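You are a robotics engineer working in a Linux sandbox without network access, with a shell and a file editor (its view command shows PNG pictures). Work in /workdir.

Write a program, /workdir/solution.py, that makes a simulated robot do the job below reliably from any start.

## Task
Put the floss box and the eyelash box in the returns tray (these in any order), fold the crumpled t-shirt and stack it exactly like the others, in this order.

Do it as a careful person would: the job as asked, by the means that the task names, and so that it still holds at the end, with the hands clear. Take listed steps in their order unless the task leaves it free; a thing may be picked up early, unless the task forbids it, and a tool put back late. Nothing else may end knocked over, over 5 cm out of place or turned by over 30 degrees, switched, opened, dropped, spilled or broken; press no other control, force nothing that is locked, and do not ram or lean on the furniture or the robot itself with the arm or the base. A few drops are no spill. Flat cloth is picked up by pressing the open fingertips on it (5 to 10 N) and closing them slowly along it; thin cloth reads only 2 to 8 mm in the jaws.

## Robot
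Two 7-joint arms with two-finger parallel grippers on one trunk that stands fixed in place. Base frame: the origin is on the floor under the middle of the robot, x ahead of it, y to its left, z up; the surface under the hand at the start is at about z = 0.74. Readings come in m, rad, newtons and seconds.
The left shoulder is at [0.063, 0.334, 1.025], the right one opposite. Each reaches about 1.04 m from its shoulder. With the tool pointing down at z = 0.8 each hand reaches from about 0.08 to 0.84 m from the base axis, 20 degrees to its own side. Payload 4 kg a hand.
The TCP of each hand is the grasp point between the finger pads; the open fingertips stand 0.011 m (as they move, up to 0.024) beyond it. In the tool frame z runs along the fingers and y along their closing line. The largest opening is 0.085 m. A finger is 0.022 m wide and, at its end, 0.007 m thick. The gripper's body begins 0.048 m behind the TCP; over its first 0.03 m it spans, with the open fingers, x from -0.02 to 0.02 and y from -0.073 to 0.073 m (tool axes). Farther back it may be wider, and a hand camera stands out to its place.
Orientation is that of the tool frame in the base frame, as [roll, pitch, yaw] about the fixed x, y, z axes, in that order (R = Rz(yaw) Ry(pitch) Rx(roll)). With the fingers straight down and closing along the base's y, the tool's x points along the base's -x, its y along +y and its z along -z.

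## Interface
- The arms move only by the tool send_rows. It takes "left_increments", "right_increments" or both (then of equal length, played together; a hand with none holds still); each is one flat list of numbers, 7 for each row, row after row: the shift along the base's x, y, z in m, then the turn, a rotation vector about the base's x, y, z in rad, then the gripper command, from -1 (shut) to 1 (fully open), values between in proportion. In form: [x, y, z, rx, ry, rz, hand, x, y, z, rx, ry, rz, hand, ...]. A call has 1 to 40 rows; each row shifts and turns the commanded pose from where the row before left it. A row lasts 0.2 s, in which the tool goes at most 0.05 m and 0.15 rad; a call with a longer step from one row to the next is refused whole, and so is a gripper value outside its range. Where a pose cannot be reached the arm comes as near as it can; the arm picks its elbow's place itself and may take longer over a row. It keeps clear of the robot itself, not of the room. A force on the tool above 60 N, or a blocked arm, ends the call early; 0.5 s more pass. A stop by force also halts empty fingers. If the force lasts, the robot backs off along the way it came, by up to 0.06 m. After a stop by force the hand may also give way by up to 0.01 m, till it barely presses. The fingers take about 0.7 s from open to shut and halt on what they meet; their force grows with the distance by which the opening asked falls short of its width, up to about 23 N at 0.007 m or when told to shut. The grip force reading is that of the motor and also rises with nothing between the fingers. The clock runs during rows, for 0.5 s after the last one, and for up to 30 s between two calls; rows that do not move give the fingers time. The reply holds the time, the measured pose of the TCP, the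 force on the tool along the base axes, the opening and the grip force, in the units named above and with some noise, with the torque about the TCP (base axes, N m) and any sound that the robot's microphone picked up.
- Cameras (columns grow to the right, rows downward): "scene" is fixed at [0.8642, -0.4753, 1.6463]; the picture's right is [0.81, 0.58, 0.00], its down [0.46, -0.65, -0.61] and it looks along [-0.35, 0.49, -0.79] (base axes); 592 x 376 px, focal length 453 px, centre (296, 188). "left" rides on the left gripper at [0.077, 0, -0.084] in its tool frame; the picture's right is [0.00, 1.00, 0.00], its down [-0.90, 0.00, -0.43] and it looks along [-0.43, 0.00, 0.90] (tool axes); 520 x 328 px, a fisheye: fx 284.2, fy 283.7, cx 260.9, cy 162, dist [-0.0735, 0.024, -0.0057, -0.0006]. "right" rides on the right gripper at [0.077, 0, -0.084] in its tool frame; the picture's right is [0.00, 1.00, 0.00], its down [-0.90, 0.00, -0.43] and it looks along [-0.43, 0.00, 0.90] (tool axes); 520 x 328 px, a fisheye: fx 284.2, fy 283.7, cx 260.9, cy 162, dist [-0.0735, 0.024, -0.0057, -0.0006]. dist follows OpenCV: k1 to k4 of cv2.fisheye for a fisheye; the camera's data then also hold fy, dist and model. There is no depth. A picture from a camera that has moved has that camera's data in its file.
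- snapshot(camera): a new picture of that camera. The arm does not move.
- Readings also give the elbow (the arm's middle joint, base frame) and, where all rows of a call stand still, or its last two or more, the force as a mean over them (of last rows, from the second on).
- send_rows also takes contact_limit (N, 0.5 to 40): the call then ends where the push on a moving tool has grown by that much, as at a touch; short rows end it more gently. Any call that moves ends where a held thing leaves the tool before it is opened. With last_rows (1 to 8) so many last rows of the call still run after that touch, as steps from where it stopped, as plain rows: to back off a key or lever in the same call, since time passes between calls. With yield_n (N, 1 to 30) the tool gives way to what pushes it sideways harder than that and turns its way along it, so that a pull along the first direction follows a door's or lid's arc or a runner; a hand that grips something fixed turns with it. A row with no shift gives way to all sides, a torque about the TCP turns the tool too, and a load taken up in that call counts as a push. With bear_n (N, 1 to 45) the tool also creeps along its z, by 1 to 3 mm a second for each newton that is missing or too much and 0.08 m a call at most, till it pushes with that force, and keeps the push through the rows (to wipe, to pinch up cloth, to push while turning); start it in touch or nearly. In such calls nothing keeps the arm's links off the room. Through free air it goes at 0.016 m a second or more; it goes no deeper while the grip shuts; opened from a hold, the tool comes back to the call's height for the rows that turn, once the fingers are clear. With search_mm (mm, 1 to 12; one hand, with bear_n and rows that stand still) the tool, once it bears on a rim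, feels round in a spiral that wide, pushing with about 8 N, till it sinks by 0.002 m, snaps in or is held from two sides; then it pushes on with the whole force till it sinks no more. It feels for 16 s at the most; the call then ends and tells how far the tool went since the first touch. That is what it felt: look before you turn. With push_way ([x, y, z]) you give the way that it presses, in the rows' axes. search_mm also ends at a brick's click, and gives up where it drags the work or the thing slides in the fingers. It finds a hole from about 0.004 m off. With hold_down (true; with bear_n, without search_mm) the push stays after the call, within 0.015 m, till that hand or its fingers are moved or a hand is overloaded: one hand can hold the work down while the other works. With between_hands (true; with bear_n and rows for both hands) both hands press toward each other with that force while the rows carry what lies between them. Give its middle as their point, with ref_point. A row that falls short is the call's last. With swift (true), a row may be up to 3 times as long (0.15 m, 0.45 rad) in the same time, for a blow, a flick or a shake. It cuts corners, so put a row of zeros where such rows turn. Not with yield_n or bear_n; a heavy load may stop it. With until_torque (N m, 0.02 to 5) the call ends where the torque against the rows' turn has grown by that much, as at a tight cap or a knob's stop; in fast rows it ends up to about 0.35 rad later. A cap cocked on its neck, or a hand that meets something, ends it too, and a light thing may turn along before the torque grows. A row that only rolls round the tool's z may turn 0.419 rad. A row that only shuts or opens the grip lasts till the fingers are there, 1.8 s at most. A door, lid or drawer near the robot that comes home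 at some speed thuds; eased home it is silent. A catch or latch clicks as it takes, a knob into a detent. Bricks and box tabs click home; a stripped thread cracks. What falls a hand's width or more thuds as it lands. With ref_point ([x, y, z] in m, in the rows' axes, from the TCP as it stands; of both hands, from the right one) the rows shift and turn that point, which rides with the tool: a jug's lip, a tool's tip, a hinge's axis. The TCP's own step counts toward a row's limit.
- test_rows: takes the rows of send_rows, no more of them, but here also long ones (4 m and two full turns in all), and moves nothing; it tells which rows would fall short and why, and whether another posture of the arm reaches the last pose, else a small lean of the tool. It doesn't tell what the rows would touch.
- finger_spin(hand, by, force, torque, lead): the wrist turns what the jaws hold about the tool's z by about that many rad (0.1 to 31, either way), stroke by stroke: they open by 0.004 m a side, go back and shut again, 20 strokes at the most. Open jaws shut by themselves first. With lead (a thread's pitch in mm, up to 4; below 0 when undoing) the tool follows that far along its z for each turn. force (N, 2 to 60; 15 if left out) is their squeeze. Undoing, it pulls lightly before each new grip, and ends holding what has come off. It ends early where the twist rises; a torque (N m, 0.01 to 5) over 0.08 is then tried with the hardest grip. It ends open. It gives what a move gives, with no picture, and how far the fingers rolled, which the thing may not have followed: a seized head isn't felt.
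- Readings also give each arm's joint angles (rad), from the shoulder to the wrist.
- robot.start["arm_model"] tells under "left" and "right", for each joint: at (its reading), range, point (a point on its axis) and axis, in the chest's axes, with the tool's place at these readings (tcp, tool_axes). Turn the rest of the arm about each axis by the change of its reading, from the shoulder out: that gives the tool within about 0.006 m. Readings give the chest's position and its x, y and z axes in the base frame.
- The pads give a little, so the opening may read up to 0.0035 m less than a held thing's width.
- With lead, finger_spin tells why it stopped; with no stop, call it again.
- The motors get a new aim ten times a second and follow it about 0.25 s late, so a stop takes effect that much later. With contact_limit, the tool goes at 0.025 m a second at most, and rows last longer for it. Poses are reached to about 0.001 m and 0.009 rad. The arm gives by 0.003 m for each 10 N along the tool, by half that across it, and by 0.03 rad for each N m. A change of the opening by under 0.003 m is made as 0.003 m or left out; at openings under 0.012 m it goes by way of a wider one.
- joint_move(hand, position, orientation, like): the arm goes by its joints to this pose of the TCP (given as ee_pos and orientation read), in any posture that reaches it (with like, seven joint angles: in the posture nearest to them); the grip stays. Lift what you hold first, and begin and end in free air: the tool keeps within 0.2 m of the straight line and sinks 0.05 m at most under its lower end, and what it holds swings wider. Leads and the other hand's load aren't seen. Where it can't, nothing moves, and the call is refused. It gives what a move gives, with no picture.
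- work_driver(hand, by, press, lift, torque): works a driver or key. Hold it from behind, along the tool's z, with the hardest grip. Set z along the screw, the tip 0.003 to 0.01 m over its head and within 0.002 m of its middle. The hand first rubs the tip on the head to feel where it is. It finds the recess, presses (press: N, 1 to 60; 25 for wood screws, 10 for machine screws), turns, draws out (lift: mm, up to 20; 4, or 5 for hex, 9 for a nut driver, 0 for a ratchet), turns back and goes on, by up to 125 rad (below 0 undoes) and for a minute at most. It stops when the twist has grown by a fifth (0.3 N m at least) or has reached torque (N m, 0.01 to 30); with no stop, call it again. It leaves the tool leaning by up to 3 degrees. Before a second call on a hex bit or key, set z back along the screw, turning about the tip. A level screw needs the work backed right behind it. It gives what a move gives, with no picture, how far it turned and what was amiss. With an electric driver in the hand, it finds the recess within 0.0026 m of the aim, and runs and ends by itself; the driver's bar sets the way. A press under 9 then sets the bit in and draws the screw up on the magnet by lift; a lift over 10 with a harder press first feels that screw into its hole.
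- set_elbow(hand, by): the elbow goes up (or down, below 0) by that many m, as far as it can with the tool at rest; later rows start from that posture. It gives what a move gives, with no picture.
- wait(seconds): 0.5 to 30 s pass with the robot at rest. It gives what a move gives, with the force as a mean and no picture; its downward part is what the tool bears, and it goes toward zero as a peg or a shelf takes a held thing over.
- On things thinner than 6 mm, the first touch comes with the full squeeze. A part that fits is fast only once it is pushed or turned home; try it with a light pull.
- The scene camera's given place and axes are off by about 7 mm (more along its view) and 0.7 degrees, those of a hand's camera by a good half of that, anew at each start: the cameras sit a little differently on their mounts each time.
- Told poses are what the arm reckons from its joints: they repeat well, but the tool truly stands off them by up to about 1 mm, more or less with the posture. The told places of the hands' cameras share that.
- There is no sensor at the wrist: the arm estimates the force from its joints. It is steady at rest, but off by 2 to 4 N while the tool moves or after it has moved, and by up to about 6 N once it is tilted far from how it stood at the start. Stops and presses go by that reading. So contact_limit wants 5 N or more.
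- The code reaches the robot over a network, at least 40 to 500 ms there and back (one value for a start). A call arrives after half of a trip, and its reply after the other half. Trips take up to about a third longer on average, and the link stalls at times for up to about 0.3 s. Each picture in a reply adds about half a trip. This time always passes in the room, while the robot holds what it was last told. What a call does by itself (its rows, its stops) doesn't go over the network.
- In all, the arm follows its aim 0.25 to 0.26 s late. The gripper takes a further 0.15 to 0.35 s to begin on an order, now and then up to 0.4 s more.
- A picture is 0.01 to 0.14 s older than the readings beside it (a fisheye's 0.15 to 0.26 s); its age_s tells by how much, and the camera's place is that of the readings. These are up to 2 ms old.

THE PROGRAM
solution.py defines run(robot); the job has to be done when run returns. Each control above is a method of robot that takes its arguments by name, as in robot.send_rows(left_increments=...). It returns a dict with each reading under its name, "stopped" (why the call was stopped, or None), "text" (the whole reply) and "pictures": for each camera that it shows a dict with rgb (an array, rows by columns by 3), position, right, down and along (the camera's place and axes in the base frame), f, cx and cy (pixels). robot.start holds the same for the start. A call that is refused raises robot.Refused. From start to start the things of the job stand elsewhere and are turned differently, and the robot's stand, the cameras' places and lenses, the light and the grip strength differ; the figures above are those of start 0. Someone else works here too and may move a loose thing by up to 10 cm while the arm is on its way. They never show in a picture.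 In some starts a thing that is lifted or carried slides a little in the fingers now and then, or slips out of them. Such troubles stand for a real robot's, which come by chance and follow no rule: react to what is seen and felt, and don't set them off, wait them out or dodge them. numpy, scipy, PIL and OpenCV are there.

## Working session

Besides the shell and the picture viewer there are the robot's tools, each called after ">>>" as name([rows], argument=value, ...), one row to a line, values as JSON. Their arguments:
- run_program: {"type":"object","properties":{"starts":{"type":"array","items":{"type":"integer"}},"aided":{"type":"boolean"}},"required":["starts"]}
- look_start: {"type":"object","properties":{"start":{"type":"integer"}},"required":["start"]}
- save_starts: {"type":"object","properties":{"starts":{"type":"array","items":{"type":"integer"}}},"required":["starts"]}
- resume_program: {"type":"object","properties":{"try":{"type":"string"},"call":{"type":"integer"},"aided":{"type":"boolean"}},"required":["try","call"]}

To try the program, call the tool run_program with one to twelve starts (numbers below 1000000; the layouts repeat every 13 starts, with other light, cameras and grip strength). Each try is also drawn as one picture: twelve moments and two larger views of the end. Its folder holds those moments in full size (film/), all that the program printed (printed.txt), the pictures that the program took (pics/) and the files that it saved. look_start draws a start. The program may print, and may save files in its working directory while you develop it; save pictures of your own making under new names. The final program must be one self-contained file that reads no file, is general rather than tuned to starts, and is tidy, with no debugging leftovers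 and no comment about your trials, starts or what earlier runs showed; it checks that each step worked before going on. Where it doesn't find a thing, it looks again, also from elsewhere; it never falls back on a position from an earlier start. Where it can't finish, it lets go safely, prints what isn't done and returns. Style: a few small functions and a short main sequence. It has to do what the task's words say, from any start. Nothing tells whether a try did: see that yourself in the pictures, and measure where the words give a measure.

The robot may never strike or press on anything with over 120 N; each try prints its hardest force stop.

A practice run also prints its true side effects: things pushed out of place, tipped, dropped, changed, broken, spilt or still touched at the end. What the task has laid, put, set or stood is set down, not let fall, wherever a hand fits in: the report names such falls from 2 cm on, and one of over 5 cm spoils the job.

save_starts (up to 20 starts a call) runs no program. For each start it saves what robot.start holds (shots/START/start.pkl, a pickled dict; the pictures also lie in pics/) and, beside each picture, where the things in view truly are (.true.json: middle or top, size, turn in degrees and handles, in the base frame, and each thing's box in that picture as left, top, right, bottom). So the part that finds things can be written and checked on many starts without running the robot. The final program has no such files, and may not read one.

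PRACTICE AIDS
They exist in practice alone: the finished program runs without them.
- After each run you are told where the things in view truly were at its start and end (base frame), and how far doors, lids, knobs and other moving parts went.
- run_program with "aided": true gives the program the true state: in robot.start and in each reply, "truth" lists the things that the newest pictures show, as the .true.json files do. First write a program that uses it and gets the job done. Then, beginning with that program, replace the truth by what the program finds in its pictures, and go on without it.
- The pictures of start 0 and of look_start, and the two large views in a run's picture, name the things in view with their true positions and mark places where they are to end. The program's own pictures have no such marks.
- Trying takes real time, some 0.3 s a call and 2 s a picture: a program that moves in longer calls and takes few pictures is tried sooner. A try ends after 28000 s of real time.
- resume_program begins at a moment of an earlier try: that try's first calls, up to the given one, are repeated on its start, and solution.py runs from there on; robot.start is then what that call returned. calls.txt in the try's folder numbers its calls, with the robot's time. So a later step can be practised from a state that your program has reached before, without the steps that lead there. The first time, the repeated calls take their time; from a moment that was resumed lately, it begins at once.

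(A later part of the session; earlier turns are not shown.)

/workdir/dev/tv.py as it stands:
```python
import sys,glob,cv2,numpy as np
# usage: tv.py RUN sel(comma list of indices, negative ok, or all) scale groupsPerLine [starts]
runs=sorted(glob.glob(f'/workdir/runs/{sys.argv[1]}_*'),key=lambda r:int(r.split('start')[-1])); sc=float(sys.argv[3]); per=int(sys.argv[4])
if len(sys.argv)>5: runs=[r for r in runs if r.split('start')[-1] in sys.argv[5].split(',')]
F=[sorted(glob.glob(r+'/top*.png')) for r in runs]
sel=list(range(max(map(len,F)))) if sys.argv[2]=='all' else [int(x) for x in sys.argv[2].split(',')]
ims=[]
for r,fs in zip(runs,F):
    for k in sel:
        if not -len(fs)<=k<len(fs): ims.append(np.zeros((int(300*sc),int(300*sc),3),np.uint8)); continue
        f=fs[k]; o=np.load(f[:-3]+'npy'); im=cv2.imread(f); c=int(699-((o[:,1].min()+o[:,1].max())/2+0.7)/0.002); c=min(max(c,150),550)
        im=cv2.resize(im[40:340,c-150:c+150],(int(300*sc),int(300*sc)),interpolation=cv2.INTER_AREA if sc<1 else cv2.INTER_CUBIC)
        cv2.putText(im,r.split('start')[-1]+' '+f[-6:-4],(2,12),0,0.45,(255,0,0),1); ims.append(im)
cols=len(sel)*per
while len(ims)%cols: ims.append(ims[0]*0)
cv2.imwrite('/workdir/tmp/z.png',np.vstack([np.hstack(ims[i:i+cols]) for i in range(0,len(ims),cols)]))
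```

```bash
cd /workdir; cat solution.py; cat dev/harness.py; cat dev/summ.py; cat dev/over.py; ls runs | tail -30; ls dev
```

```text
import sys; sys.path.insert(0,'/workdir/dev')
import prog, harness
prog.SNAPS=True
S=[2,3,4,6,10,9,13,14,18,20,21,25]
k=S.index(harness.start_no())
A=[dict(),dict(bulge=0.013),dict(bulge=0.013,t2=0.03,lean2=45)]
B=[dict(roll=(80,70,60)),dict(o3=0.04,back3=0.008),dict(o3=0.04,back3=0.008,roll=(80,70,60)),dict(o3=0.034,back3=0.008,roll=(80,65,50),over=0.07)]
prog.P.update(A[k%3]); prog.P.update(B[k%4])
def run(robot):
    harness.go(robot,prog)
"""dev wrapper: logs notes, replies and truth to log.txt, saves top views"""
import os,re,time,json,traceback,numpy as np,cv2
def start_no(): return int(re.search(r'start(\d+)',os.getcwd()).group(1))
class Spy:
    def __init__(s,robot,prog):
        s.r=robot; s.prog=prog; s.start=robot.start; s.Refused=robot.Refused; s.clock=0; s.n=0; s.f=open('log.txt','w'); s.truth={}; s.sides=[]; s.k=0; s.t0=time.time()
        prog.note=s.note; s.snaps=getattr(prog,'SNAPS',False)
    def w(s,*a): print(f'[{s.n} {s.clock:.0f}s]',*a,file=s.f,flush=True)
    def note(s,*a):
        if not isinstance(a[0],str): a=('-',*a)
        if a[0]=='outline':
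            p=s.prog; z=a[3] if len(a)>3 else 0.748
            im=np.ascontiguousarray(np.clip(np.dstack([p.merged(a[1],lambda c:c[...,k],z) for k in (2,1,0)])*160,0,255).astype(np.uint8))
            cv2.imwrite(f'top{s.k:02d}.png',im[::-1,::-1]); np.save(f'top{s.k:02d}.npy',a[2])
            t=s.truth.get('pink t-shirt')
            s.w(f'top{s.k:02d}',*([ 'own',np.round(t['own_corners'],3).tolist(),'neck',t['neck'],'open',t['lies_open'],'TOP',t['top_z']] if t else [])); s.k+=1
        elif a[0]=='side':
            s.sides=s.sides+[i[20:270,135:385,::-1] for i in a[1:]]; cv2.imwrite('side.png',np.hstack(s.sides))
        elif a[0]=='snap':
            if s.snaps: s.snapshot(camera='scene'); s.w('snap',*a[1:])
        else: s.w(*[re.sub(r'np\.float\d+\(([^)]*)\)',r'\1',str(x)) for x in a])
    def __getattr__(s,name):
        def call(**kw):
            s.n+=1
            try: r=getattr(s.r,name)(**kw)
            except s.r.Refused as e: s.w('REFUSED',name,e); raise
            s.clock=r.get('clock',s.clock)
            for t in r.get('truth',[]): s.truth[t['name']]=t
            odd=[l for l in r['text'].split('\n') if not re.match(r'((left|right)_(ee_pos|orientation|ft_force|ft_torque|grip_width|finger_force|joint angles|elbow)|clock|chest|left joints|right joints|stops so far)',l)]
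            if name not in('snapshot','test_rows') and (r['stopped'] or odd): s.w('!',name,r['stopped'],odd)
            return r
        return call
def go(robot,prog,entry=None):
    spy=Spy(robot,prog); spy.w('P',getattr(prog,'P',None))
    try: (entry or prog.run)(spy)
    except Exception: spy.w(traceback.format_exc()); print('CRASH',traceback.format_exc()[-300:])
    spy.w('end real',round(time.time()-spy.t0),spy.truth.get('pink t-shirt'))
def restore(robot,prog,run,**over):
    """Arms and Table as they were in an earlier try"""
    import glob,pickle
    from lib import loadpic
    arms=prog.Arms(robot); arms.state.update(robot.wait(seconds=0.5))
    for h in prog.SIDE: w=arms.width(h); arms.opening[h]=0 if w<0.012 else min(w,0.085)
    eyes=object.__new__(prog.Eyes); eyes.arms=arms; eyes.good=list(prog.SIDE)
    pics={h:[loadpic(f) for f in sorted(glob.glob(f'/workdir/runs/{run}/pics/*_{h}.png'))[:4]] for h in prog.SIDE}
    eyes.mount={h:prog.mount_error(pics[h]) for h in pics}; eyes.first=[prog.View(p,eyes.mount[h]) for h in pics for p in pics[h]]
    t=object.__new__(prog.Table); t.eyes=eyes; log=open(f'/workdir/runs/{run}/log.txt').read()
    num=lambda l:[float(x) for x in re.findall(r'-?\d+\.?\d*(?:e-?\d+)?',l)]
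    t.edge,t.hem,t.middle=num(re.search(r'\] table (.*)',log).group(1))[:3]
    p=num(re.search(r'\] pile (.*)',log).group(1)); t.pile=prog.Frame(p[:2],p[2],(p[3],p[4],p[5]-0.737))
    p=num(re.findall(r'fit returns tray (.*)',log)[-1]); t.tray=prog.Frame(p[1:3],p[3],prog.TRAY.size)
    return arms,t
import sys,glob,re,ast,numpy as np
sys.path.insert(0,'/workdir/dev'); import prog
PILE={0:(0.824,-0.273,-21),1:(0.821,-0.352,-17),2:(0.849,-0.242,10),3:(0.869,-0.251,-17),5:(0.808,-0.348,3),6:(0.801,-0.289,-8),7:(0.821,-0.31,2),8:(0.865,-0.284,-22),9:(0.845,-0.267,34),10:(0.76,-0.456,5),11:(0.807,-0.368,-5),12:(0.829,-0.346,-32)}
for r in sys.argv[1:]:
  for d in sorted(glob.glob(f'/workdir/runs/{r}_*'),key=lambda r:int(r.split('start')[-1])):
    log=open(d+'/log.txt').read(); k=int(d.split('start')[-1])
    tops=re.findall(r'TOP ([\d.]+)',log); st=re.findall(r'\] strip .*? (\[[\d. ]+\]) \[',log); pk=re.findall(r'\] packet \S+ +\S+ *\]? \S+ (.*)',log)
    out=f'{k:4d} L{k%13:<2d} TOP '+' '.join(f'{(float(t)-(0.802 if float(t)>0.815 else 0.74))*1000:.0f}' for t in tops[-4:])+' strip '+(st[-1] if st else '')
    m=re.findall(r'\] packet .*? (\[[\d. ]+\]) ([\d.]+) \[(.*)\]',log)
    if m: w=m[-1][2].split(); out+=f' packet {m[-1][0]} w {w[0]}..{w[-1]}'
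    t=re.search(r'end real \d+ (\{.*\})',log)
    if t and 'stacked' in log:
        t=ast.literal_eval(t.group(1)); p=[float(x) for x in re.findall(r'-?\d+\.?\d*',re.findall(r'\] pile (.*)',log)[-1])]
        p=PILE.get(k%13,p[:3]); f=prog.Frame(p[:2],p[2]); mm=lambda a:(1000*f.local(a)).round().astype(int).tolist()
        out+=f"\n      corners {mm(t['corners'])} neck {mm(t['neck'])} hem {mm(t['own_corners'][:2])} seen "+re.findall(r'\] stacked (.*)',log)[-1]
    print(out)
import cv2,numpy as np,sys,glob,os
run=sys.argv[1]; S=sys.argv[2].split(','); sel=sys.argv[3] if len(sys.argv)>3 else '0,1,2,3,4,5'
os.system(f'python3 /workdir/dev/tv.py {run} {sel} 0.55 1 {sys.argv[2]}')
a=cv2.imread('/workdir/tmp/z.png'); R=[]
for s in sorted(map(int,S)):
    f=f'/workdir/runs/{run}_start{s}/side.png'
    R.append(cv2.resize(cv2.imread(f),(660,165),interpolation=cv2.INTER_AREA) if os.path.exists(f) else np.zeros((165,660,3),np.uint8))
cv2.imwrite('/workdir/tmp/z.png',np.hstack([a,np.vstack(R)]))
027_start9
028_start9
029_start9
030_start9
031_start9
032_start9
033_start0
033_start1
033_start10
033_start11
033_start12
033_start2
033_start3
033_start4
033_start5
033_start6
033_start7
033_start8
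034_start10
034_start13
034_start14
034_start18
034_start2
034_start20
034_start21
034_start25
034_start3
034_start4
034_start6
034_start9
__pycache__
cmp.py
counter
crop.py
exp.py
hang.py
harness.py
kin.py
lib.py
mock.py
multi.py
over.py
prog.py
prog_v1.py
prog_v2.py
see.py
sheet.py
show.sh
summ.py
t_box.py
t_col.py
t_err.py
t_fing.py
t_lay.py
t_see.py
t_sh.py
top.py
tops.py
tv.py
```

```bash
cd /workdir; cat dev/tv.py; cat dev/lib.py; python3 dev/summ.py 033 034; python3 dev/tv.py 034 0,1,2,3,4,5 0.55 1 2,3,4,6,10,9,13,14,18,21,25
```

```text
import sys,glob,cv2,numpy as np
# usage: tv.py RUN sel(comma list of indices, negative ok, or all) scale groupsPerLine [starts]
runs=sorted(glob.glob(f'/workdir/runs/{sys.argv[1]}_*'),key=lambda r:int(r.split('start')[-1])); sc=float(sys.argv[3]); per=int(sys.argv[4])
if len(sys.argv)>5: runs=[r for r in runs if r.split('start')[-1] in sys.argv[5].split(',')]
F=[sorted(glob.glob(r+'/top*.png')) for r in runs]
sel=list(range(max(map(len,F)))) if sys.argv[2]=='all' else [int(x) for x in sys.argv[2].split(',')]
ims=[]
for r,fs in zip(runs,F):
    for k in sel:
        if not -len(fs)<=k<len(fs): ims.append(np.zeros((int(300*sc),int(300*sc),3),np.uint8)); continue
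        f=fs[k]; o=np.load(f[:-3]+'npy'); im=cv2.imread(f); c=int(699-((o[:,1].min()+o[:,1].max())/2+0.7)/0.002); c=min(max(c,150),550)
        im=cv2.resize(im[40:340,c-150:c+150],(int(300*sc),int(300*sc)),interpolation=cv2.INTER_AREA if sc<1 else cv2.INTER_CUBIC)
        cv2.putText(im,r.split('start')[-1]+' '+f[-6:-4],(2,12),0,0.45,(255,0,0),1); ims.append(im)
cols=len(sel)*per
while len(ims)%cols: ims.append(ims[0]*0)
cv2.imwrite('/workdir/tmp/z.png',np.vstack([np.hstack(ims[i:i+cols]) for i in range(0,len(ims),cols)]))
import numpy as np, cv2, time, json
from scipy.spatial.transform import Rotation as Rot, Slerp
HANDS=('left','right')
TABLE=0.74
def unit(v):
    v=np.asarray(v,float); return v/np.linalg.norm(v)
def heading(deg): return np.array([np.cos(np.radians(deg)),np.sin(np.radians(deg)),0.])
def tool(yaw=0.,lean=0.,toward=None):
    """camera side toward yaw; fingers lean by `lean` degrees toward heading `toward`"""
    R=Rot.from_euler('z',yaw,degrees=True)*Rot.from_matrix(np.diag([1.,-1,-1]))
    t=heading(yaw if toward is None else toward)
    return Rot.from_rotvec(np.radians(lean)*np.cross([0,0,-1.],t))*R
def grip_cmd(w): return float(np.clip(w/0.085*2-1,-1,1))
class Bot:
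    def __init__(s,robot,grip=None):
        s.robot=robot; s.r=dict(robot.start)
        if "left_ee_pos" not in s.r: s.r=dict(robot.wait(seconds=0.5))
        s.g=grip or {h:(1. if s.r[h+'_grip_width']>0.08 else -1. if s.r[h+'_grip_width']<0.03 else grip_cmd(s.r[h+'_grip_width'])) for h in HANDS}
        s.t0=time.time()
    def pos(s,h): return np.array(s.r[h+'_ee_pos'])
    def rot(s,h): return Rot.from_euler('xyz',s.r[h+'_orientation'])
    def width(s,h): return s.r[h+'_grip_width']
    def force(s,h): return np.array(s.r[h+'_ft_force'])
    def take(s,r):
        s.r={**{k:v for k,v in s.r.items() if k.startswith(('left_','right_'))},**r}
        odd=[l for l in r['text'].split('\n') if not l.startswith(('left_','right_','clock','chest','left joints','right joints'))]
        if r['stopped'] or odd: print('   !',r['stopped'],odd)
        if 'out of reach' in r['text']: raise RuntimeError('short')
        return r
    def log(s,tag):
        print(f"[{s.r['clock']:.1f}s real {time.time()-s.t0:.0f}] {tag}:",*[f"{h[0]} p{s.pos(h).round(3).tolist()} w{s.width(h):.4f} F{s.force(h).tolist()} ff{s.r[h+'_finger_force']}" for h in HANDS],flush=True)
    def joints(s):
        print('   q',*[s.r[h+'_joint angles'] for h in HANDS])
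    def path(s,ways,speed=0.2,turn=0.6,**kw):
        """ways: list of {hand:(pos,rot[,grip])}, optional key 'n' or 'v'"""
        hs=[h for h in HANDS if any(h in w for w in ways)]
        cur={h:(s.pos(h),s.rot(h)) for h in hs}; rows={h:[] for h in hs}
        for w in ways:
            nxt={}; n=w.get('n',1); g0=dict(s.g)
            for h in hs:
                t=w.get(h,(None,None))
                p=cur[h][0] if t[0] is None else np.array(t[0],float); R=cur[h][1] if t[1] is None else t[1]
                if len(t)>2: s.g[h]=t[2]
                nxt[h]=(p,R)
                n=max(n,int(np.ceil(np.linalg.norm(p-cur[h][0])/(0.2*w.get('v',speed))-1e-6)),int(np.ceil((R*cur[h][1].inv()).magnitude()/(0.2*turn)-1e-6)))
            for h in hs:
                d=(nxt[h][0]-cur[h][0])/n; a=(nxt[h][1]*cur[h][1].inv()).as_rotvec()/n
                for k in range(n): rows[h].append([*d,*a,g0[h]+(s.g[h]-g0[h])*(k+1)/n])
            cur=nxt
        N=len(rows[hs[0]])
        for i in range(0,N,40):
            r=s.take(s.robot.send_rows(**{h+'_increments':[float(v) for row in rows[h][i:i+40] for v in row] for h in hs},**kw))
            if r['stopped']: break
        return r
    def move(s,speed=0.2,n=1,kw={},**t): return s.path([{**t,'n':n}],speed,**kw)
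    def jm(s,h,p,R,like=None):
        kw={} if like is None else {'like':[float(v) for v in like]}
        return s.take(s.robot.joint_move(hand=h,position=[float(v) for v in p],orientation=[float(v) for v in R.as_euler('xyz')],**kw))
    def snap(s,c):
        r=s.robot.snapshot(camera=c)
        if 'truth' in r: s.truth=r['truth']
        return r['pictures'][c]
    def wait(s,t): return s.take(s.robot.wait(seconds=t))
def axes(c): return np.array([c['right'],c['down'],c['along']],float)
def project(c,P):
    q=(np.asarray(P,float)-c['position'])@axes(c).T
    if c.get('model')=='fisheye':
        r=np.hypot(q[...,0],q[...,1])+1e-12; th=np.arctan2(r,q[...,2]); k=c['dist']; t2=th*th
        d=th*(1+t2*(k[0]+t2*(k[1]+t2*(k[2]+t2*k[3]))))/r
        d=np.where(th>1.4,1e3,d)
        return np.stack([c['cx']+c['f']*d*q[...,0],c['cy']+c['fy']*d*q[...,1]],-1)
    return np.stack([c['cx']+c['f']*q[...,0]/q[...,2],c['cy']+c['f']*q[...,1]/q[...,2]],-1)
def topview(c,z=TABLE,x=(0.4,1.1),y=(-0.6,0.6),res=0.001):
    """up = +x, left = +y"""
    X,Y=np.meshgrid(np.arange(x[1],x[0],-res),np.arange(y[1],y[0],-res),indexing='ij')
    uv=project(c,np.stack([X,Y,np.full_like(X,z)],-1)).astype(np.float32)
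    return cv2.remap(c['rgb'],uv[...,0],uv[...,1],cv2.INTER_CUBIC)
def loadpic(path):
    c=json.load(open(path[:-4]+'.json'))
    for k in ('position','right','down','along'): c[k]=np.array(c[k])
    c['rgb']=cv2.imread(path)[...,::-1].copy(); return c
def gridview(c,z=TABLE,x=(0.4,1.1),y=(-0.6,0.6),res=0.001):
    im=topview(c,z,x,y,res).copy()
    for a in np.arange(np.ceil(x[0]*10)/10,x[1],0.1):
        r=int(round((x[1]-a)/res)); cv2.putText(im,f'{a:.1f}',(2,r+4),0,0.4,(0,0,255),1)
        for b in np.arange(np.ceil(y[0]*10)/10,y[1],0.1):
            cc=int(round((y[1]-b)/res)); cv2.drawMarker(im,(cc,r),(0,0,255),cv2.MARKER_CROSS,7,1)
            cv2.putText(im,f'{b:.1f}',(cc-10,12),0,0.4,(0,0,255),1)
    return im
def reach_of(w):
    """how far the fingertips stand beyond the TCP at opening w"""
    return 0.0245-0.057*(1-np.sqrt(1-((w/2-0.0055)/0.057)**2))
def at_tip(tip,R,w=0.):
    """TCP for the fingertips' lowest point at height tip[2], middle over tip[:2]"""
    M=R.as_matrix(); p=np.array(tip,float)-M[:,2]*reach_of(w)
    p[2]+=0.011*abs(M[2,0])+(w/2+0.007)*abs(M[2,1])
    return p
def shirt(b):
    for t in b.truth:
        if t['name']=='pink t-shirt':
            print('   shirt',t['own_corners'],'neck',t['neck'],'open',t['lies_open'],'top',t['top_z'],{k:v for k,v in t.items() if k not in('name','own_corners','neck','lies_open','top_z','centre','corners','box')}); return t
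def things(b): return {t['name']:t for t in b.truth}
def wrap(a,period=360.): return (a+period/2)%period-period/2
def carry_box(b,h,c,yaw,w,to,to_yaw,lean=20):
    R=tool(yaw,lean); R2=tool(to_yaw,lean); up=np.array([0,0,0.06])
    p=at_tip([c[0],c[1],0.743],R,w); q=at_tip([to[0],to[1],to[2]+0.0035],R2,w)
    b.path([{h:(p+up*1.5,R,grip_cmd(w+0.025))},{h:(p,R),'v':0.12},{h:(None,None,-1.),'n':2},{h:(None,None),'n':2}],0.24,0.72); b.log('box grip')
    b.path([{h:(p+up,R)},{h:(q+up,R2)},{h:(q,R2),'v':0.1}],0.24,0.72); b.log('box down')
    b.path([{h:(None,None,grip_cmd(w+0.008)),'n':1},{h:(None,None),'n':2},{h:(q+up*2.5,R2)}],0.24)
def boxes_truth(b):
    b.truth=b.robot.start['truth']; T=things(b)
    b.jm('left',[0.55,0.33,1.05],tool(0,10),like=[0,0.6,0,1.3,0,1.2,0])
    b.jm('right',[0.55,-0.33,1.05],tool(0,10),like=[0,0.6,0,1.3,0,1.2,0])
    e=T['eyelash box']; f=T['floss box']; t=T['returns tray']; ty=wrap(t['yaw']+90,180); tc=np.array(t['centre']); tc[2]=0.744
    spot=[0.555,-0.29,0.74]
    carry_box(b,'right',e['centre'],wrap(e['yaw']+90+70,180)-70,0.05,spot,-55,lean=0)
    b.move(right=([0.5,-0.5,1.05],tool(0,10)),speed=0.24)
    carry_box(b,'left',spot,-55,0.05,tc-0.04*heading(ty),ty-90)
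    carry_box(b,'left',f['centre'],wrap(f['yaw']+90+70,180)-70,0.045,tc+0.039*heading(ty),ty)
def pinch(b,grabs,w=0.06,z=0.7405,hover=0.06):
    """grabs: {hand:(xy,R)}"""
    tips={h:np.array([g[0][0],g[0][1],g[0][2] if len(g[0])>2 else z]) for h,g in grabs.items()}
    b.path([{h:(at_tip(tips[h]+[0,0,hover],g[1],w),g[1],grip_cmd(w)) for h,g in grabs.items()}],0.24,0.72)
    b.path([{**{h:(at_tip(tips[h],g[1],w),g[1]) for h,g in grabs.items()},'v':0.15}]+[{h:(at_tip(tips[h],g[1],x),g[1],grip_cmd(x)) for h,g in grabs.items()} for x in np.linspace(w,0,5)[1:]]+[{**{h:(None,None) for h in grabs},'n':1}])
    b.log('pinched')
def pinch(b,grabs,w=0.04,z=0.7400,hover=0.05,steps=1):
    tips={h:np.array([g[0][0],g[0][1],g[0][2] if len(g[0])>2 else z]) for h,g in grabs.items()}
    b.path([{h:(at_tip(tips[h]+[0,0,hover],g[1],w),g[1],grip_cmd(w)) for h,g in grabs.items()}],0.24,0.72)
    b.path([{**{h:(at_tip(tips[h],g[1],w),g[1]) for h,g in grabs.items()},'v':0.13},{h:(None,None) for h in grabs}]+[{h:(None,None,grip_cmd(x)) for h,g in grabs.items()} for x in np.linspace(w,0,steps+1)[1:]])
    b.log('pinched')
def tips(b,ways,speed=0.2,**kw):
    """ways give fingertip places"""
    out=[]
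    for w in ways:
        out.append({k:((at_tip(v[0],v[1]),)+tuple(v[1:]) if k in HANDS else v) for k,v in w.items()})
    return b.path(out,speed,0.72,**kw)
def release(b,hs=HANDS,w=0.035,up=0.06,back=(0,0,0)):
    b.path([{h:(None,None,grip_cmd(w)) for h in hs},{h:(b.pos(h)+[0,0,up]+back,None) for h in hs}],0.24)
def survey(b,yc):
    b.move(left=([0.64,yc+0.13,1.1],tool(0,25),1.),right=([0.64,yc-0.13,1.1],tool(0,25),1.),speed=0.24,kw={'turn':0.72}); b.snap('left'); b.snap('right'); b.snap('scene'); b.log('survey')
    return shirt(b)
def arc(a,b_,h,k): 
    t=np.pi*k; p=np.array(a)+(np.array(b_)-np.array(a))*(1-np.cos(t))/2; p[2]+=h*np.sin(t); return p
def slerp(A,B,k): return Rot.from_rotvec(k*(B*A.inv()).as_rotvec())*A
def swing(b,mv,n=6,speed=0.2):
    """mv: {hand:(from,to,height,R0,R1)}"""
    tips(b,[{h:(arc(m[0],m[1],m[2],k/n),slerp(m[3],m[4],k/n)) for h,m in mv.items()} for k in range(1,n+1)],speed)
def look(b,yc,z=1.05,x=0.66,hs=HANDS):
    b.move(left=([x,yc+0.13,z],tool(0,25),1.),right=([x,yc-0.13,z],tool(0,25),1.),speed=0.24,kw={'turn':0.72})
    for h in hs: b.snap(h)
    b.snap('scene'); b.log('look'); return shirt(b)
def turned(R,axis,deg): return Rot.from_rotvec(np.radians(deg)*unit(axis))*R

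def start_no():
    import os,re
    return int(re.search(r'start(\d+)',os.getcwd()).group(1))
def pass1(b):
    b.move(left=([0.66,0.1,1.1],tool(0,25)),right=([0.6,-0.33,1.05],tool(0,25)),speed=0.24); b.snap('left')
    oc=np.array(shirt(b)['own_corners']); d=oc[0]-oc[2]; a=np.degrees(np.arctan2(d[1],d[0]))-55.6
    Q=Rot.from_euler('z',a,degrees=True); M=lambda p:(Q.apply(np.r_[p,0]-[0.688,-0.119,0])+oc[2])[:2]
    s2=M([0.638,0.205]); s1=M([0.682,-0.108])
    pinch(b,{'left':(s2,tool(a,0)),'right':(s1,tool(a+55,0))},w=0.06)
    yc=oc[2][1]+0.189
    b.path([{'left':([0.66,yc+0.17,0.95],tool(0,0)),'right':([0.66,yc-0.17,0.95],tool(30,0))},
            {'left':([0.72,yc+0.22,1.17],tool(0,35)),'right':([0.72,yc-0.22,1.17],tool(0,35))}],0.2); b.log('up')
    return yc
   0 L0  TOP 27 39 52 41 strip [0.456 0.188] packet [0.22  0.229] w 0.186..0.224
      corners [[-118, 78], [-94, -81], [77, -97], [63, 100]] neck [83, -12] hem [[66, 45], [58, -32]] seen [-0.118 -0.103] [0.103 0.104]
   1 L1  TOP 28 40 51 40 strip [0.445 0.186] packet [0.227 0.216] w 0.178..0.214
      corners [[-84, 76], [-103, -94], [66, -104], [70, 109]] neck [88, 3] hem [[97, 48], [64, 2]] seen [-0.118 -0.104] [0.104 0.105]
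   2 L2  TOP 29 39 48 41 strip [0.444 0.188] packet [0.228 0.226] w 0.182..0.22
      corners [[84, 98], [-79, 82], [-104, -83], [63, -120]] neck [95, -1] hem [[104, 33], [70, -24]] seen [-0.117 -0.114] [0.109 0.098]
   3 L3  TOP 48 44 strip 
   4 L4  TOP  strip 
   5 L5  TOP 28 39 56 43 strip [0.447 0.187] packet [0.213 0.207] w 0.18..0.202
      corners [[66, 98], [-94, 89], [-100, -66], [77, -83]] neck [86, -15] hem [[71, 20], [50, -38]] seen [-0.113 -0.101] [0.102 0.102]
   6 L6  TOP  strip 
   7 L7  TOP 30 43 47 39 strip [0.448 0.177] packet [0.222 0.195] w 0.172..0.19
      corners [[75, 93], [-113, 82], [-119, -86], [73, -106]] neck [83, -2] hem [[73, 10], [61, -38]] seen [-0.121 -0.104] [0.1   0.095]
   8 L8  TOP 28 41 45 38 strip [0.446 0.19 ] packet [0.214 0.219] w 0.182..0.21
      corners [[-115, 80], [-96, -88], [76, -114], [75, 92]] neck [85, -9] hem [[56, 2], [56, -31]] seen [-0.114 -0.114] [0.1   0.097]
  10 L10 TOP 48 59 14 strip 
  11 L11 TOP 25 44 55 45 strip [0.442 0.19 ] packet [0.213 0.212] w 0.188..0.208
      corners [[-98, 82], [-112, -84], [75, -84], [67, 96]] neck [79, -16] hem [[75, 10], [52, -33]] seen [-0.116 -0.109] [0.103 0.1  ]
  12 L12 TOP 27 40 53 41 strip [0.442 0.184] packet [0.21  0.212] w 0.182..0.204
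      corners [[-112, 87], [-101, -83], [84, -90], [67, 110]] neck [78, 5] hem [[71, 34], [78, -20]] seen [-0.112 -0.093] [0.101 0.109]
   2 L2  TOP 25 36 46 43 strip [0.445 0.201] packet [0.224 0.234] w 0.184..0.226
      corners [[82, 93], [-76, 83], [-83, -82], [71, -126]] neck [97, -15] hem [[63, 20], [65, -29]] seen [-0.11  -0.119] [0.104 0.091]
   3 L3  TOP 48 62 34 strip 
   4 L4  TOP 48 41 strip 
   6 L6  TOP 28 49 48 44 strip [0.446 0.172] packet [0.24  0.205] w 0.17..0.2
      corners [[97, 110], [-94, 79], [-75, -55], [113, -113]] neck [125, -2] hem [[65, 38], [120, 4]] seen [-0.11  -0.103] [0.137 0.106]
   9 L9  TOP 28 45 54 41 strip [0.446 0.17 ] packet [0.221 0.202] w 0.168..0.2
      corners [[96, 79], [-96, 77], [-122, -76], [80, -111]] neck [89, -40] hem [[57, -6], [50, -14]] seen [-0.124 -0.109] [0.106 0.086]
  10 L10 TOP 28 41 41 35 strip [0.44  0.173] packet [0.221 0.192] w 0.172..0.186
      corners [[68, 109], [-133, 75], [-109, -87], [91, -73]] neck [87, 21] hem [[55, 30], [65, -16]] seen [-0.128 -0.087] [0.104 0.106]
  13 L0  TOP 23 41 43 34 strip [0.442 0.18 ] packet [0.234 0.216] w 0.172..0.214
      corners [[-84, 84], [-106, -75], [83, -120], [96, 100]] neck [109, -14] hem [[82, 27], [77, -5]] seen [-0.116 -0.118] [0.12  0.104]
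  14 L1  TOP 48 strip 
  18 L5  TOP 48 42 34 57 strip 
  20 L7  TOP  strip 
  21 L8  TOP 32 40 41 35 strip [0.445 0.18 ] packet [0.229 0.222] w 0.174..0.218
      corners [[-89, 81], [-122, -83], [56, -118], [83, 105]] neck [94, -14] hem [[46, 17], [48, -28]] seen [-0.127 -0.115] [0.109 0.106]
  25 L12 TOP 24 39 59 60 strip [0.445 0.178] packet [0.236 0.196] w 0.178..0.192
      corners [[-74, 74], [-107, -27], [87, -121], [112, 62]] neck [107, -56] hem [[111, 51], [105, -34]] seen [-0.107 -0.114] [0.129 0.085]
```

View /workdir/tmp/z.png

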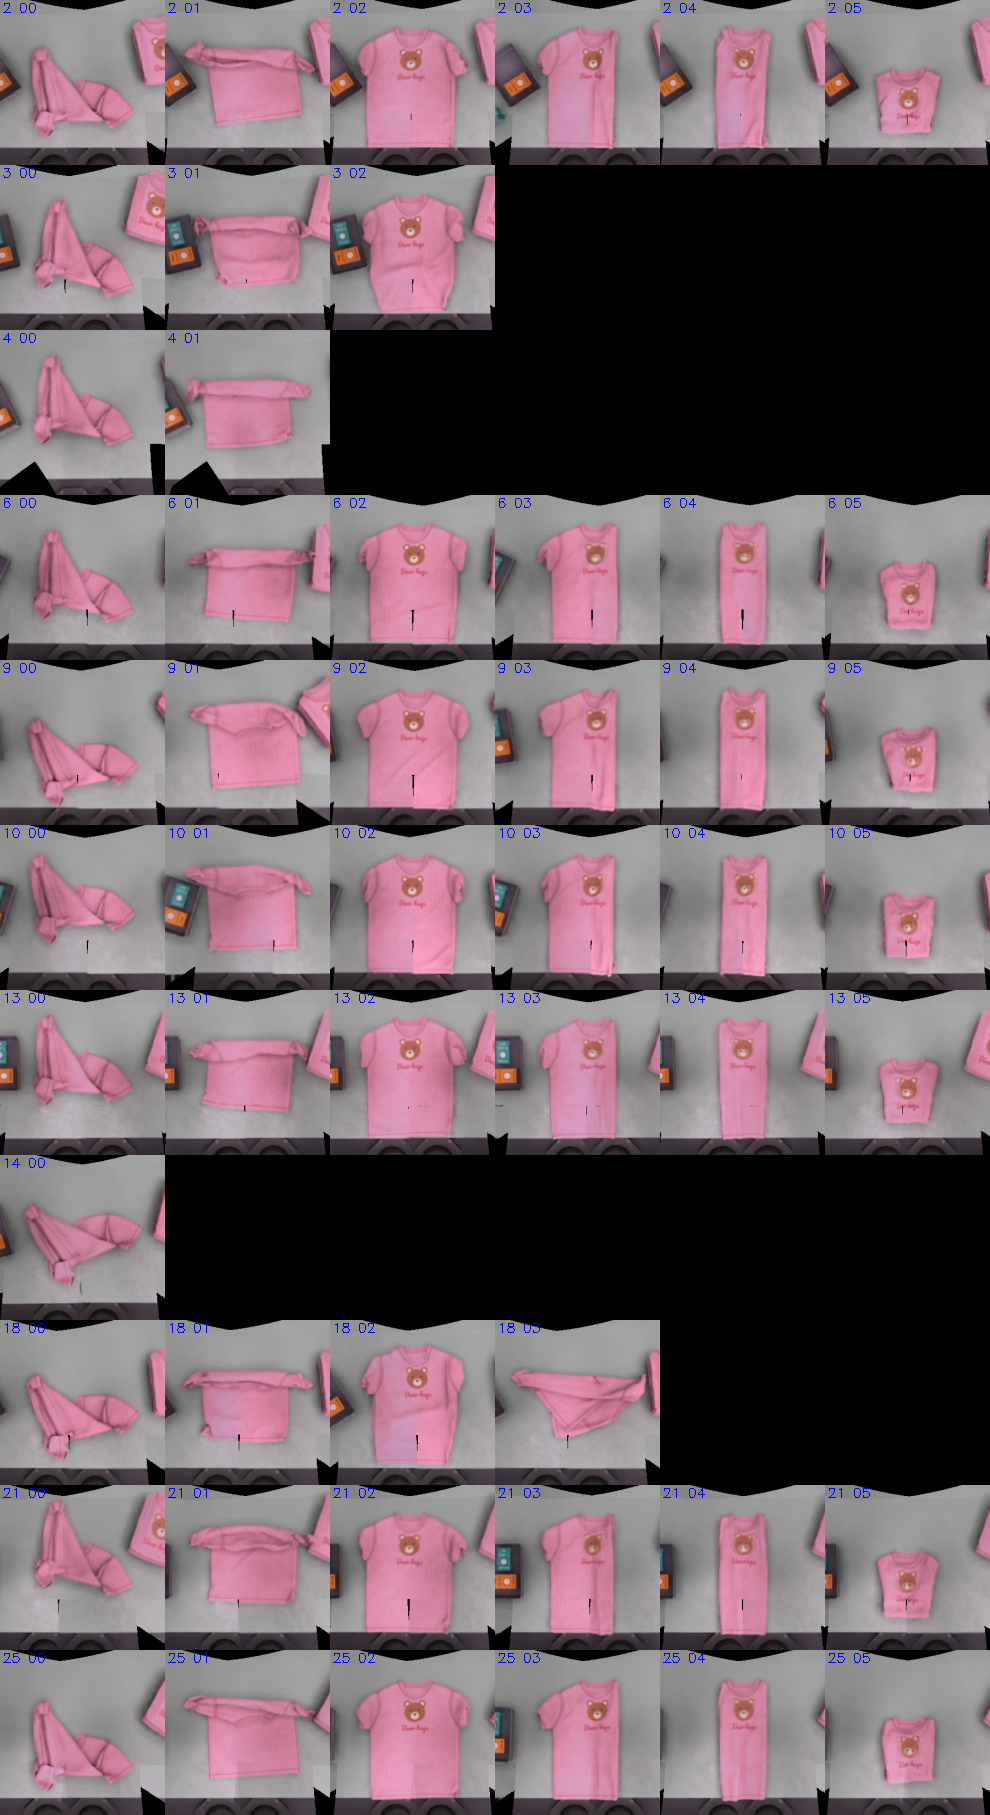

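```bash
cd /workdir; for r in 034_start3 034_start18 034_start2 034_start21 033_start3 033_start5 034_start4; do echo == $r; grep -n -A12 'tips' runs/$r/log.txt | head -16 | cut -c1-260; done; python3 dev/tv.py 034 1,2 1.0 2 3,18,2,21
```

```text
== 034_start3
49:[56 116s] tips [[ 0.59799999  0.15800001]
50- [ 0.59399998 -0.178     ]] -8.68206175422597 {'left': (array([0.608, 0.151]), array([180.,   0., -34.])), 'right': (array([ 0.599, -0.167]), array([180.,   0.,  46.]))}
51-[59 125s] ! send_rows None ['left_mean force: [0.32, 2.98, 9.01]', 'right_mean force: [-1.51, 0.84, 7.38]']
52-[60 125s] snap
53-[60 125s] hold {'left': (0.0036, [0.8, 3.7, 9.6], 25.7), 'right': (0.0039, [-2.3, 0.5, 8.3], 25.8)}
54-[63 132s] snap
55-[63 132s] hold {'left': (0.0031, [-0.6, 0.0, 0.8], 25.9), 'right': (0.0039, [0.1, 2.1, -0.3], 26.7)}
56-[65 139s] ! send_rows None ['left_mean force: [-1.15, 0.26, 0.8]', 'right_mean force: [0.24, 0.54, -0.33]']
57-[69 142s] top01 own [[0.628, 0.18, 0.742], [0.642, -0.115, 0.744], [0.79, -0.155, 0.801], [0.776, 0.241, 0.768]] neck [0.789, 0.035, 0.746] open 0.55 TOP 0.802
58-[69 142s] hem [0.601 0.024] 2.5 0.306 [0.134 0.128] 0.258 0.0803
59-[72 153s] ! send_rows None ['left_mean force: [-0.36, 0.8, 6.1]', 'right_mean force: [-0.38, 2.26, 3.67]']
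60-[73 153s] snap
61-[73 153s] hold {'left': (0.0021, [-0.2, 0.8, 6.3], 25.6), 'right': (0.0029, [-0.4, 2.5, 3.7], 11.7)}
--
67:[81 168s] tips [[0.86199999 0.236     ]
68- [0.49599999 0.15800001]] -40.0 {'left': (array([0.853, 0.228]), array([180., -25.,   0.])), 'right': (array([0.508, 0.155]), array([180.,   0., -16.]))}
== 034_start18
43:[44 102s] tips [[ 0.52600002  0.058     ]
44- [ 0.70200002 -0.22400001]] 23.96884191921106 {'left': (array([0.538, 0.059]), array([180.,   0.,   5.])), 'right': (array([ 0.7  , -0.212]), array([180.,   0.,  79.]))}
45-[47 115s] ! send_rows None ['left_mean force: [-1.35, 2.77, 8.91]', 'right_mean force: [-0.29, 1.97, 10.46]']
46-[48 115s] snap
47-[48 115s] hold {'left': (0.0027, [-1.5, 2.7, 9.3], 44.4), 'right': (0.0053, [-0.3, 1.9, 10.9], 6.0)}
48-[51 122s] snap
49-[51 122s] hold {'left': (0.0027, [-1.2, 0.3, -0.7], 43.5), 'right': (0.0053, [1.0, 4.4, 0.4], 5.8)}
50-[53 130s] ! send_rows None ['left_mean force: [-2.41, 0.81, -0.72]', 'right_mean force: [0.77, 0.36, 1.54]']
51-[57 134s] top01 own [[0.625, 0.168, 0.754], [0.611, -0.125, 0.743], [0.809, -0.235, 0.741], [0.796, 0.215, 0.748]] neck [0.789, -0.003, 0.746] open 0.59 TOP 0.782
52-[57 134s] hem [0.595 0.01 ] -4.4 0.305 [0.151 0.122] 0.267 0.0852
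53-[60 142s] ! send_rows None ['left_mean force: [-1.63, 0.28, 3.5]', 'right_mean force: [0.6, 1.71, 3.46]']
54-[61 142s] snap
55-[61 142s] hold {'left': (0.0015, [-1.3, -0.8, 4.5], 43.9), 'right': (0.0015, [-0.1, 1.5, 4.3], 44.0)}
--
61:[69 160s] tips [[ 0.514       0.17200001]
62- [ 0.884      -0.134     ]] 40.0 {'left': (array([0.524, 0.165]), array([180.,   0., -15.])), 'right': (array([ 0.877, -0.124]), array([180., -25.,   0.]))}
== 034_start2
53:[62 113s] tips [[ 0.542       0.178     ]
54- [ 0.62800002 -0.148     ]] 6.778165668624041 {'left': (array([0.553, 0.173]), array([180.,   0., -22.])), 'right': (array([ 0.631, -0.136]), array([180.,   0.,  62.]))}
55-[65 123s] ! send_rows None ['left_mean force: [0.61, 1.33, 9.13]', 'right_mean force: [-2.19, -0.65, 10.51]']
56-[66 123s] snap
57-[66 123s] hold {'left': (0.0037, [0.6, 1.4, 10.1], 8.0), 'right': (0.0037, [-2.4, -0.7, 10.8], 33.9)}
58-[69 129s] snap
59-[69 129s] hold {'left': (0.0041, [2.0, -1.0, -2.7], 8.2), 'right': (0.0037, [-1.5, 2.4, 0.3], 34.5)}
60-[71 136s] ! send_rows None ['left_mean force: [4.11, 1.15, -1.11]', 'right_mean force: [-1.35, 0.73, 0.55]']
61-[75 139s] top01 own [[0.578, 0.188, 0.742], [0.62, -0.123, 0.747], [0.793, -0.164, 0.747], [0.827, 0.295, 0.762]] neck [0.794, 0.059, 0.746] open 0.62 TOP 0.783
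62-[75 139s] hem [0.601 0.036] 7.5 0.317 [0.158 0.159] 0.311 0.0907
63-[78 145s] ! send_rows None ['left_mean force: [2.85, -0.18, 5.06]', 'right_mean force: [-1.31, 1.64, 7.3]']
64-[79 145s] snap
65-[79 145s] hold {'left': (0.0031, [2.9, -0.6, 5.1], 40.7), 'right': (0.0024, [-1.5, 2.3, 7.5], 40.7)}
== 034_start21
49:[56 135s] tips [[ 0.67000002  0.142     ]
50- [ 0.67000002 -0.186     ]] -8.0 {'left': (array([0.681, 0.137]), array([180.,   0., -27.])), 'right': (array([ 0.674, -0.175]), array([180.,   0.,  47.]))}
51-[59 145s] ! send_rows None ['left_mean force: [3.37, 1.28, 8.25]', 'right_mean force: [-0.8, 0.79, 10.22]']
52-[60 145s] snap
53-[60 145s] hold {'left': (0.0032, [4.2, 1.2, 10.3], 38.9), 'right': (0.0044, [-0.9, 1.4, 11.2], 22.7)}
54-[63 152s] snap
55-[63 152s] hold {'left': (0.0032, [3.0, -4.0, -1.0], 39.2), 'right': (0.004, [-1.5, 2.0, 1.6], 38.4)}
56-[65 160s] ! send_rows None ['left_mean force: [2.82, 0.06, -0.3]', 'right_mean force: [-0.92, 1.14, 2.01]']
57-[69 165s] top01 own [[0.616, 0.194, 0.742], [0.606, -0.122, 0.753], [0.813, -0.183, 0.815], [0.81, 0.246, 0.75]] neck [0.802, 0.011, 0.748] open 0.62 TOP 0.826
58-[69 165s] hem [0.61 0.03] -1.8 0.314 [0.161 0.147] 0.284 0.0914
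59-[72 175s] ! send_rows None ['left_mean force: [2.84, -2.05, 6.87]', 'right_mean force: [-0.9, 2.09, 5.55]']
60-[73 175s] snap
61-[73 175s] hold {'left': (0.0027, [2.8, -2.5, 6.9], 38.5), 'right': (0.0032, [-0.5, 3.2, 4.9], 38.2)}
== 033_start3
43:[53 113s] tips [array([0.59799999, 0.15800001]), array([ 0.59399998, -0.178     ])] -8.68206175422597 {'left': (array([0.608, 0.151]), array([180.,   0., -33.])), 'right': (array([ 0.599, -0.167]), array([180.,   0.,  46.]))}
44-[56 124s] ! send_rows None ['left_mean force: [-0.05, 2.43, 9.89]', 'right_mean force: [-0.54, 1.18, 7.33]']
45-[57 124s] snap
46-[57 124s] hold {'left': (0.006, [0.1, 2.3, 10.3], 3.3), 'right': (0.0039, [-0.1, 1.3, 7.3], 25.4)}
47-[60 130s] snap
48-[60 130s] hold {'left': (0.0031, [-1.3, -0.9, 0.9], 25.4), 'right': (0.0039, [1.0, 1.7, -2.5], 26.2)}
49-[62 137s] ! send_rows None ['left_mean force: [-0.82, 0.93, 1.71]', 'right_mean force: [-0.41, -0.4, 0.64]']
50-[66 140s] top01 own [[0.701, 0.216, 0.757], [0.677, -0.068, 0.742], [0.825, -0.148, 0.775], [0.859, 0.283, 0.759]] neck [0.845, 0.043, 0.748] open 0.58 TOP 0.784
51-[66 140s] hem 0 [0.654 0.066] -4.4 0.304 0.268 0.0837
52:[66 140s] tips [array([ 0.65600002, -0.068     ]), array([ 0.87199998, -0.148     ])] 61.67686020942074 {'left': (array([ 0.665, -0.06 ]), array([180.,   0.,  44.])), 'right': (array([ 0.864, -0.139]), array([180.,   0., 117.]))}
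53-[67 144s] ! send_rows None ['right hand out of reach, approached as far as the arm can: row 10 (row 10: joint 4 at its end (1 is at the shoulder); short by 0.008 m and 0.052 rad)']
54-[67 144s] short {'left': (array([ 0.665, -0.06 ,  0.819]), array([0.662, 0.028, 0.912]), [0.51, 0.913, -0.003, 0.864, 0.112, 1.26, -1.054]), 'right': (array([ 0.864, -0.139,  0.819]), array([ 0.79 , -0.116,  0.918]), [0.251, 1.299, -0.464, 0.021, 0.391, 1.6
55-[68 146s] ! send_rows None ['right hand out of reach, approached as far as the arm can: row 1 (row 1: joint 4 at its end (1 is at the shoulder); short by 0.018 m and 0.105 rad)']
56-[68 146s] short {'left': (array([ 0.665, -0.06 ,  0.819]), array([0.663, 0.013, 0.897]), [0.524, 0.967, 0.002, 0.792, 0.094, 1.3, -1.101]), 'right': (array([ 0.864, -0.139,  0.819]), array([ 0.791, -0.118,  0.915]), [0.246, 1.3, -0.466, 0.028, 0.389, 1.648,
57-[69 147s] ! send_rows None ['left_mean force: [-1.81, 0.67, 1.27]', 'right_mean force: [-0.26, 0.26, 0.69]']
58-[71 150s] ! send_rows None ['left_mean force: [0.96, 1.48, 1.33]', 'right_mean force: [-0.32, 0.3, 0.78]']
== 033_start5
39:[42 96s] tips [array([0.528, 0.054]), array([ 0.704, -0.222])] 24.524889745975628 {'left': (array([0.54 , 0.056]), array([180.,   0.,   8.])), 'right': (array([ 0.701, -0.21 ]), array([-180.,    0.,   80.]))}
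40-[45 105s] ! send_rows None ['left_mean force: [1.31, 1.6, 10.2]', 'right_mean force: [-1.41, -0.35, 9.78]']
41-[46 105s] snap
42-[46 105s] hold {'left': (0.0029, [1.1, 1.6, 11.7], 37.8), 'right': (0.004, [-2.3, -0.5, 11.9], 22.9)}
43-[49 113s] snap
44-[49 113s] hold {'left': (0.0029, [2.1, -0.7, 0.4], 37.4), 'right': (0.0035, [-0.1, 1.8, -0.7], 38.5)}
45-[51 120s] ! send_rows None ['left_mean force: [2.11, -0.58, -0.69]', 'right_mean force: [-0.39, 0.21, -1.87]']
46-[55 124s] top01 own [[0.655, 0.195, 0.742], [0.659, -0.132, 0.746], [0.851, -0.204, 0.741], [0.851, 0.256, 0.741]] neck [0.834, 0.023, 0.746] open 0.58 TOP 0.778
47-[55 124s] hem 0 [0.654 0.032] 0.0 0.312 0.258 0.0859
48-[58 134s] ! send_rows None ['left_mean force: [1.52, -2.11, 6.61]', 'right_mean force: [0.89, 1.47, 3.62]']
49-[59 134s] snap
50-[59 134s] hold {'left': (0.0029, [1.5, -2.6, 6.6], 9.9), 'right': (0.0029, [1.4, 1.7, 3.1], 38.0)}
51-[61 140s] snap
== 034_start4
35:[55 108s] tips [[ 0.63800001  0.146     ]
36- [ 0.65399998 -0.19599999]] -5.321453231202213 {'left': (array([0.647, 0.138]), array([180.,   0., -45.])), 'right': (array([ 0.658, -0.185]), array([180.,   0.,  50.]))}
37-[58 118s] ! send_rows None ['left_mean force: [0.34, -0.25, 8.87]', 'right_mean force: [2.24, 1.59, 5.71]']
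38-[59 118s] snap
39-[59 118s] hold {'left': (0.0032, [0.0, -0.2, 9.4], 34.0), 'right': (0.0051, [2.1, 1.8, 6.2], 7.1)}
40-[62 124s] snap
41-[62 124s] hold {'left': (0.0032, [0.6, -2.5, -0.4], 34.2), 'right': (0.0051, [1.2, 5.6, -1.1], 8.5)}
42-[64 131s] ! send_rows None ['left_mean force: [1.24, -1.49, 0.68]', 'right_mean force: [0.96, -0.08, -1.24]']
43-[69 137s] top01 own [[0.612, 0.163, 0.742], [0.653, -0.155, 0.747], [0.836, -0.22, 0.744], [0.787, 0.221, 0.743]] neck [0.8, 0.008, 0.746] open 0.57 TOP 0.781
44-[69 137s] hem [ 0.616 -0.003] 6.6 0.313 [0.155 0.135] 0.267 0.0815
45-[72 144s] ! send_rows None ['left_mean force: [1.65, -1.11, 3.5]', 'right_mean force: [0.19, -0.34, 3.42]']
46-[73 144s] snap
47-[73 144s] hold {'left': (0.0, [1.9, -1.0, 4.3], 25.2), 'right': (0.0019, [-0.8, -0.6, 4.3], 33.5)}
```

View /workdir/tmp/z.png

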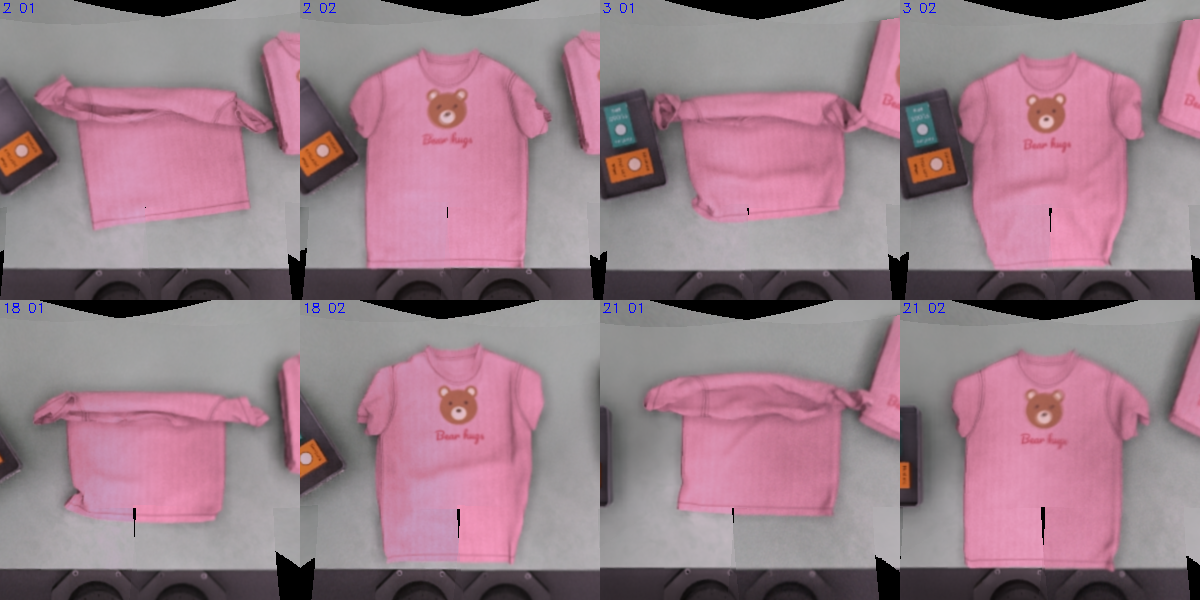

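```bash
cd /workdir; ls runs/034_start3/pics | tr '\n' ' '; echo; python3 - <<'E'
import cv2,glob,numpy as np
rows=[]
for r in ['034_start3','034_start18','034_start2','034_start21']:
    fs=sorted(glob.glob(f'runs/{r}/pics/*_scene.png'))[1:5]
    print(fs)
    rows.append(np.hstack([cv2.imread(f)[0:330,130:530] for f in fs]))
cv2.imwrite('tmp/z.png',np.vstack(rows))
E
```

```text
000_left.json 000_left.png 000_right.json 000_right.png 000_scene.json 000_scene.png 006_left.json 006_left.png 007_right.json 007_right.png 009_left.json 009_left.png 010_right.json 010_right.png 013_left.json 013_left.png 014_right.json 014_right.png 017_left.json 017_left.png 019_right.json 019_right.png 022_right.json 022_right.png 025_right.json 025_right.png 038_right.json 038_right.png 040_left.json 040_left.png 054_left.json 054_left.png 057_left.json 057_left.png 070_left.json 070_left.png 072_left.json 072_left.png 073_right.json 073_right.png 078_scene.json 078_scene.png 082_scene.json 082_scene.png 088_left.json 088_left.png 089_right.json 089_right.png 094_scene.json 094_scene.png 096_scene.json 096_scene.png 102_left.json 102_left.png 103_right.json 103_right.png 109_scene.json 109_scene.png 113_scene.json 113_scene.png 
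['runs/034_start3/pics/078_scene.png', 'runs/034_start3/pics/082_scene.png', 'runs/034_start3/pics/094_scene.png', 'runs/034_start3/pics/096_scene.png']
['runs/034_start18/pics/063_scene.png', 'runs/034_start18/pics/067_scene.png', 'runs/034_start18/pics/079_scene.png', 'runs/034_start18/pics/081_scene.png']
['runs/034_start2/pics/083_scene.png', 'runs/034_start2/pics/086_scene.png', 'runs/034_start2/pics/098_scene.png', 'runs/034_start2/pics/100_scene.png']
['runs/034_start21/pics/080_scene.png', 'runs/034_start21/pics/083_scene.png', 'runs/034_start21/pics/095_scene.png', 'runs/034_start21/pics/097_scene.png']
```

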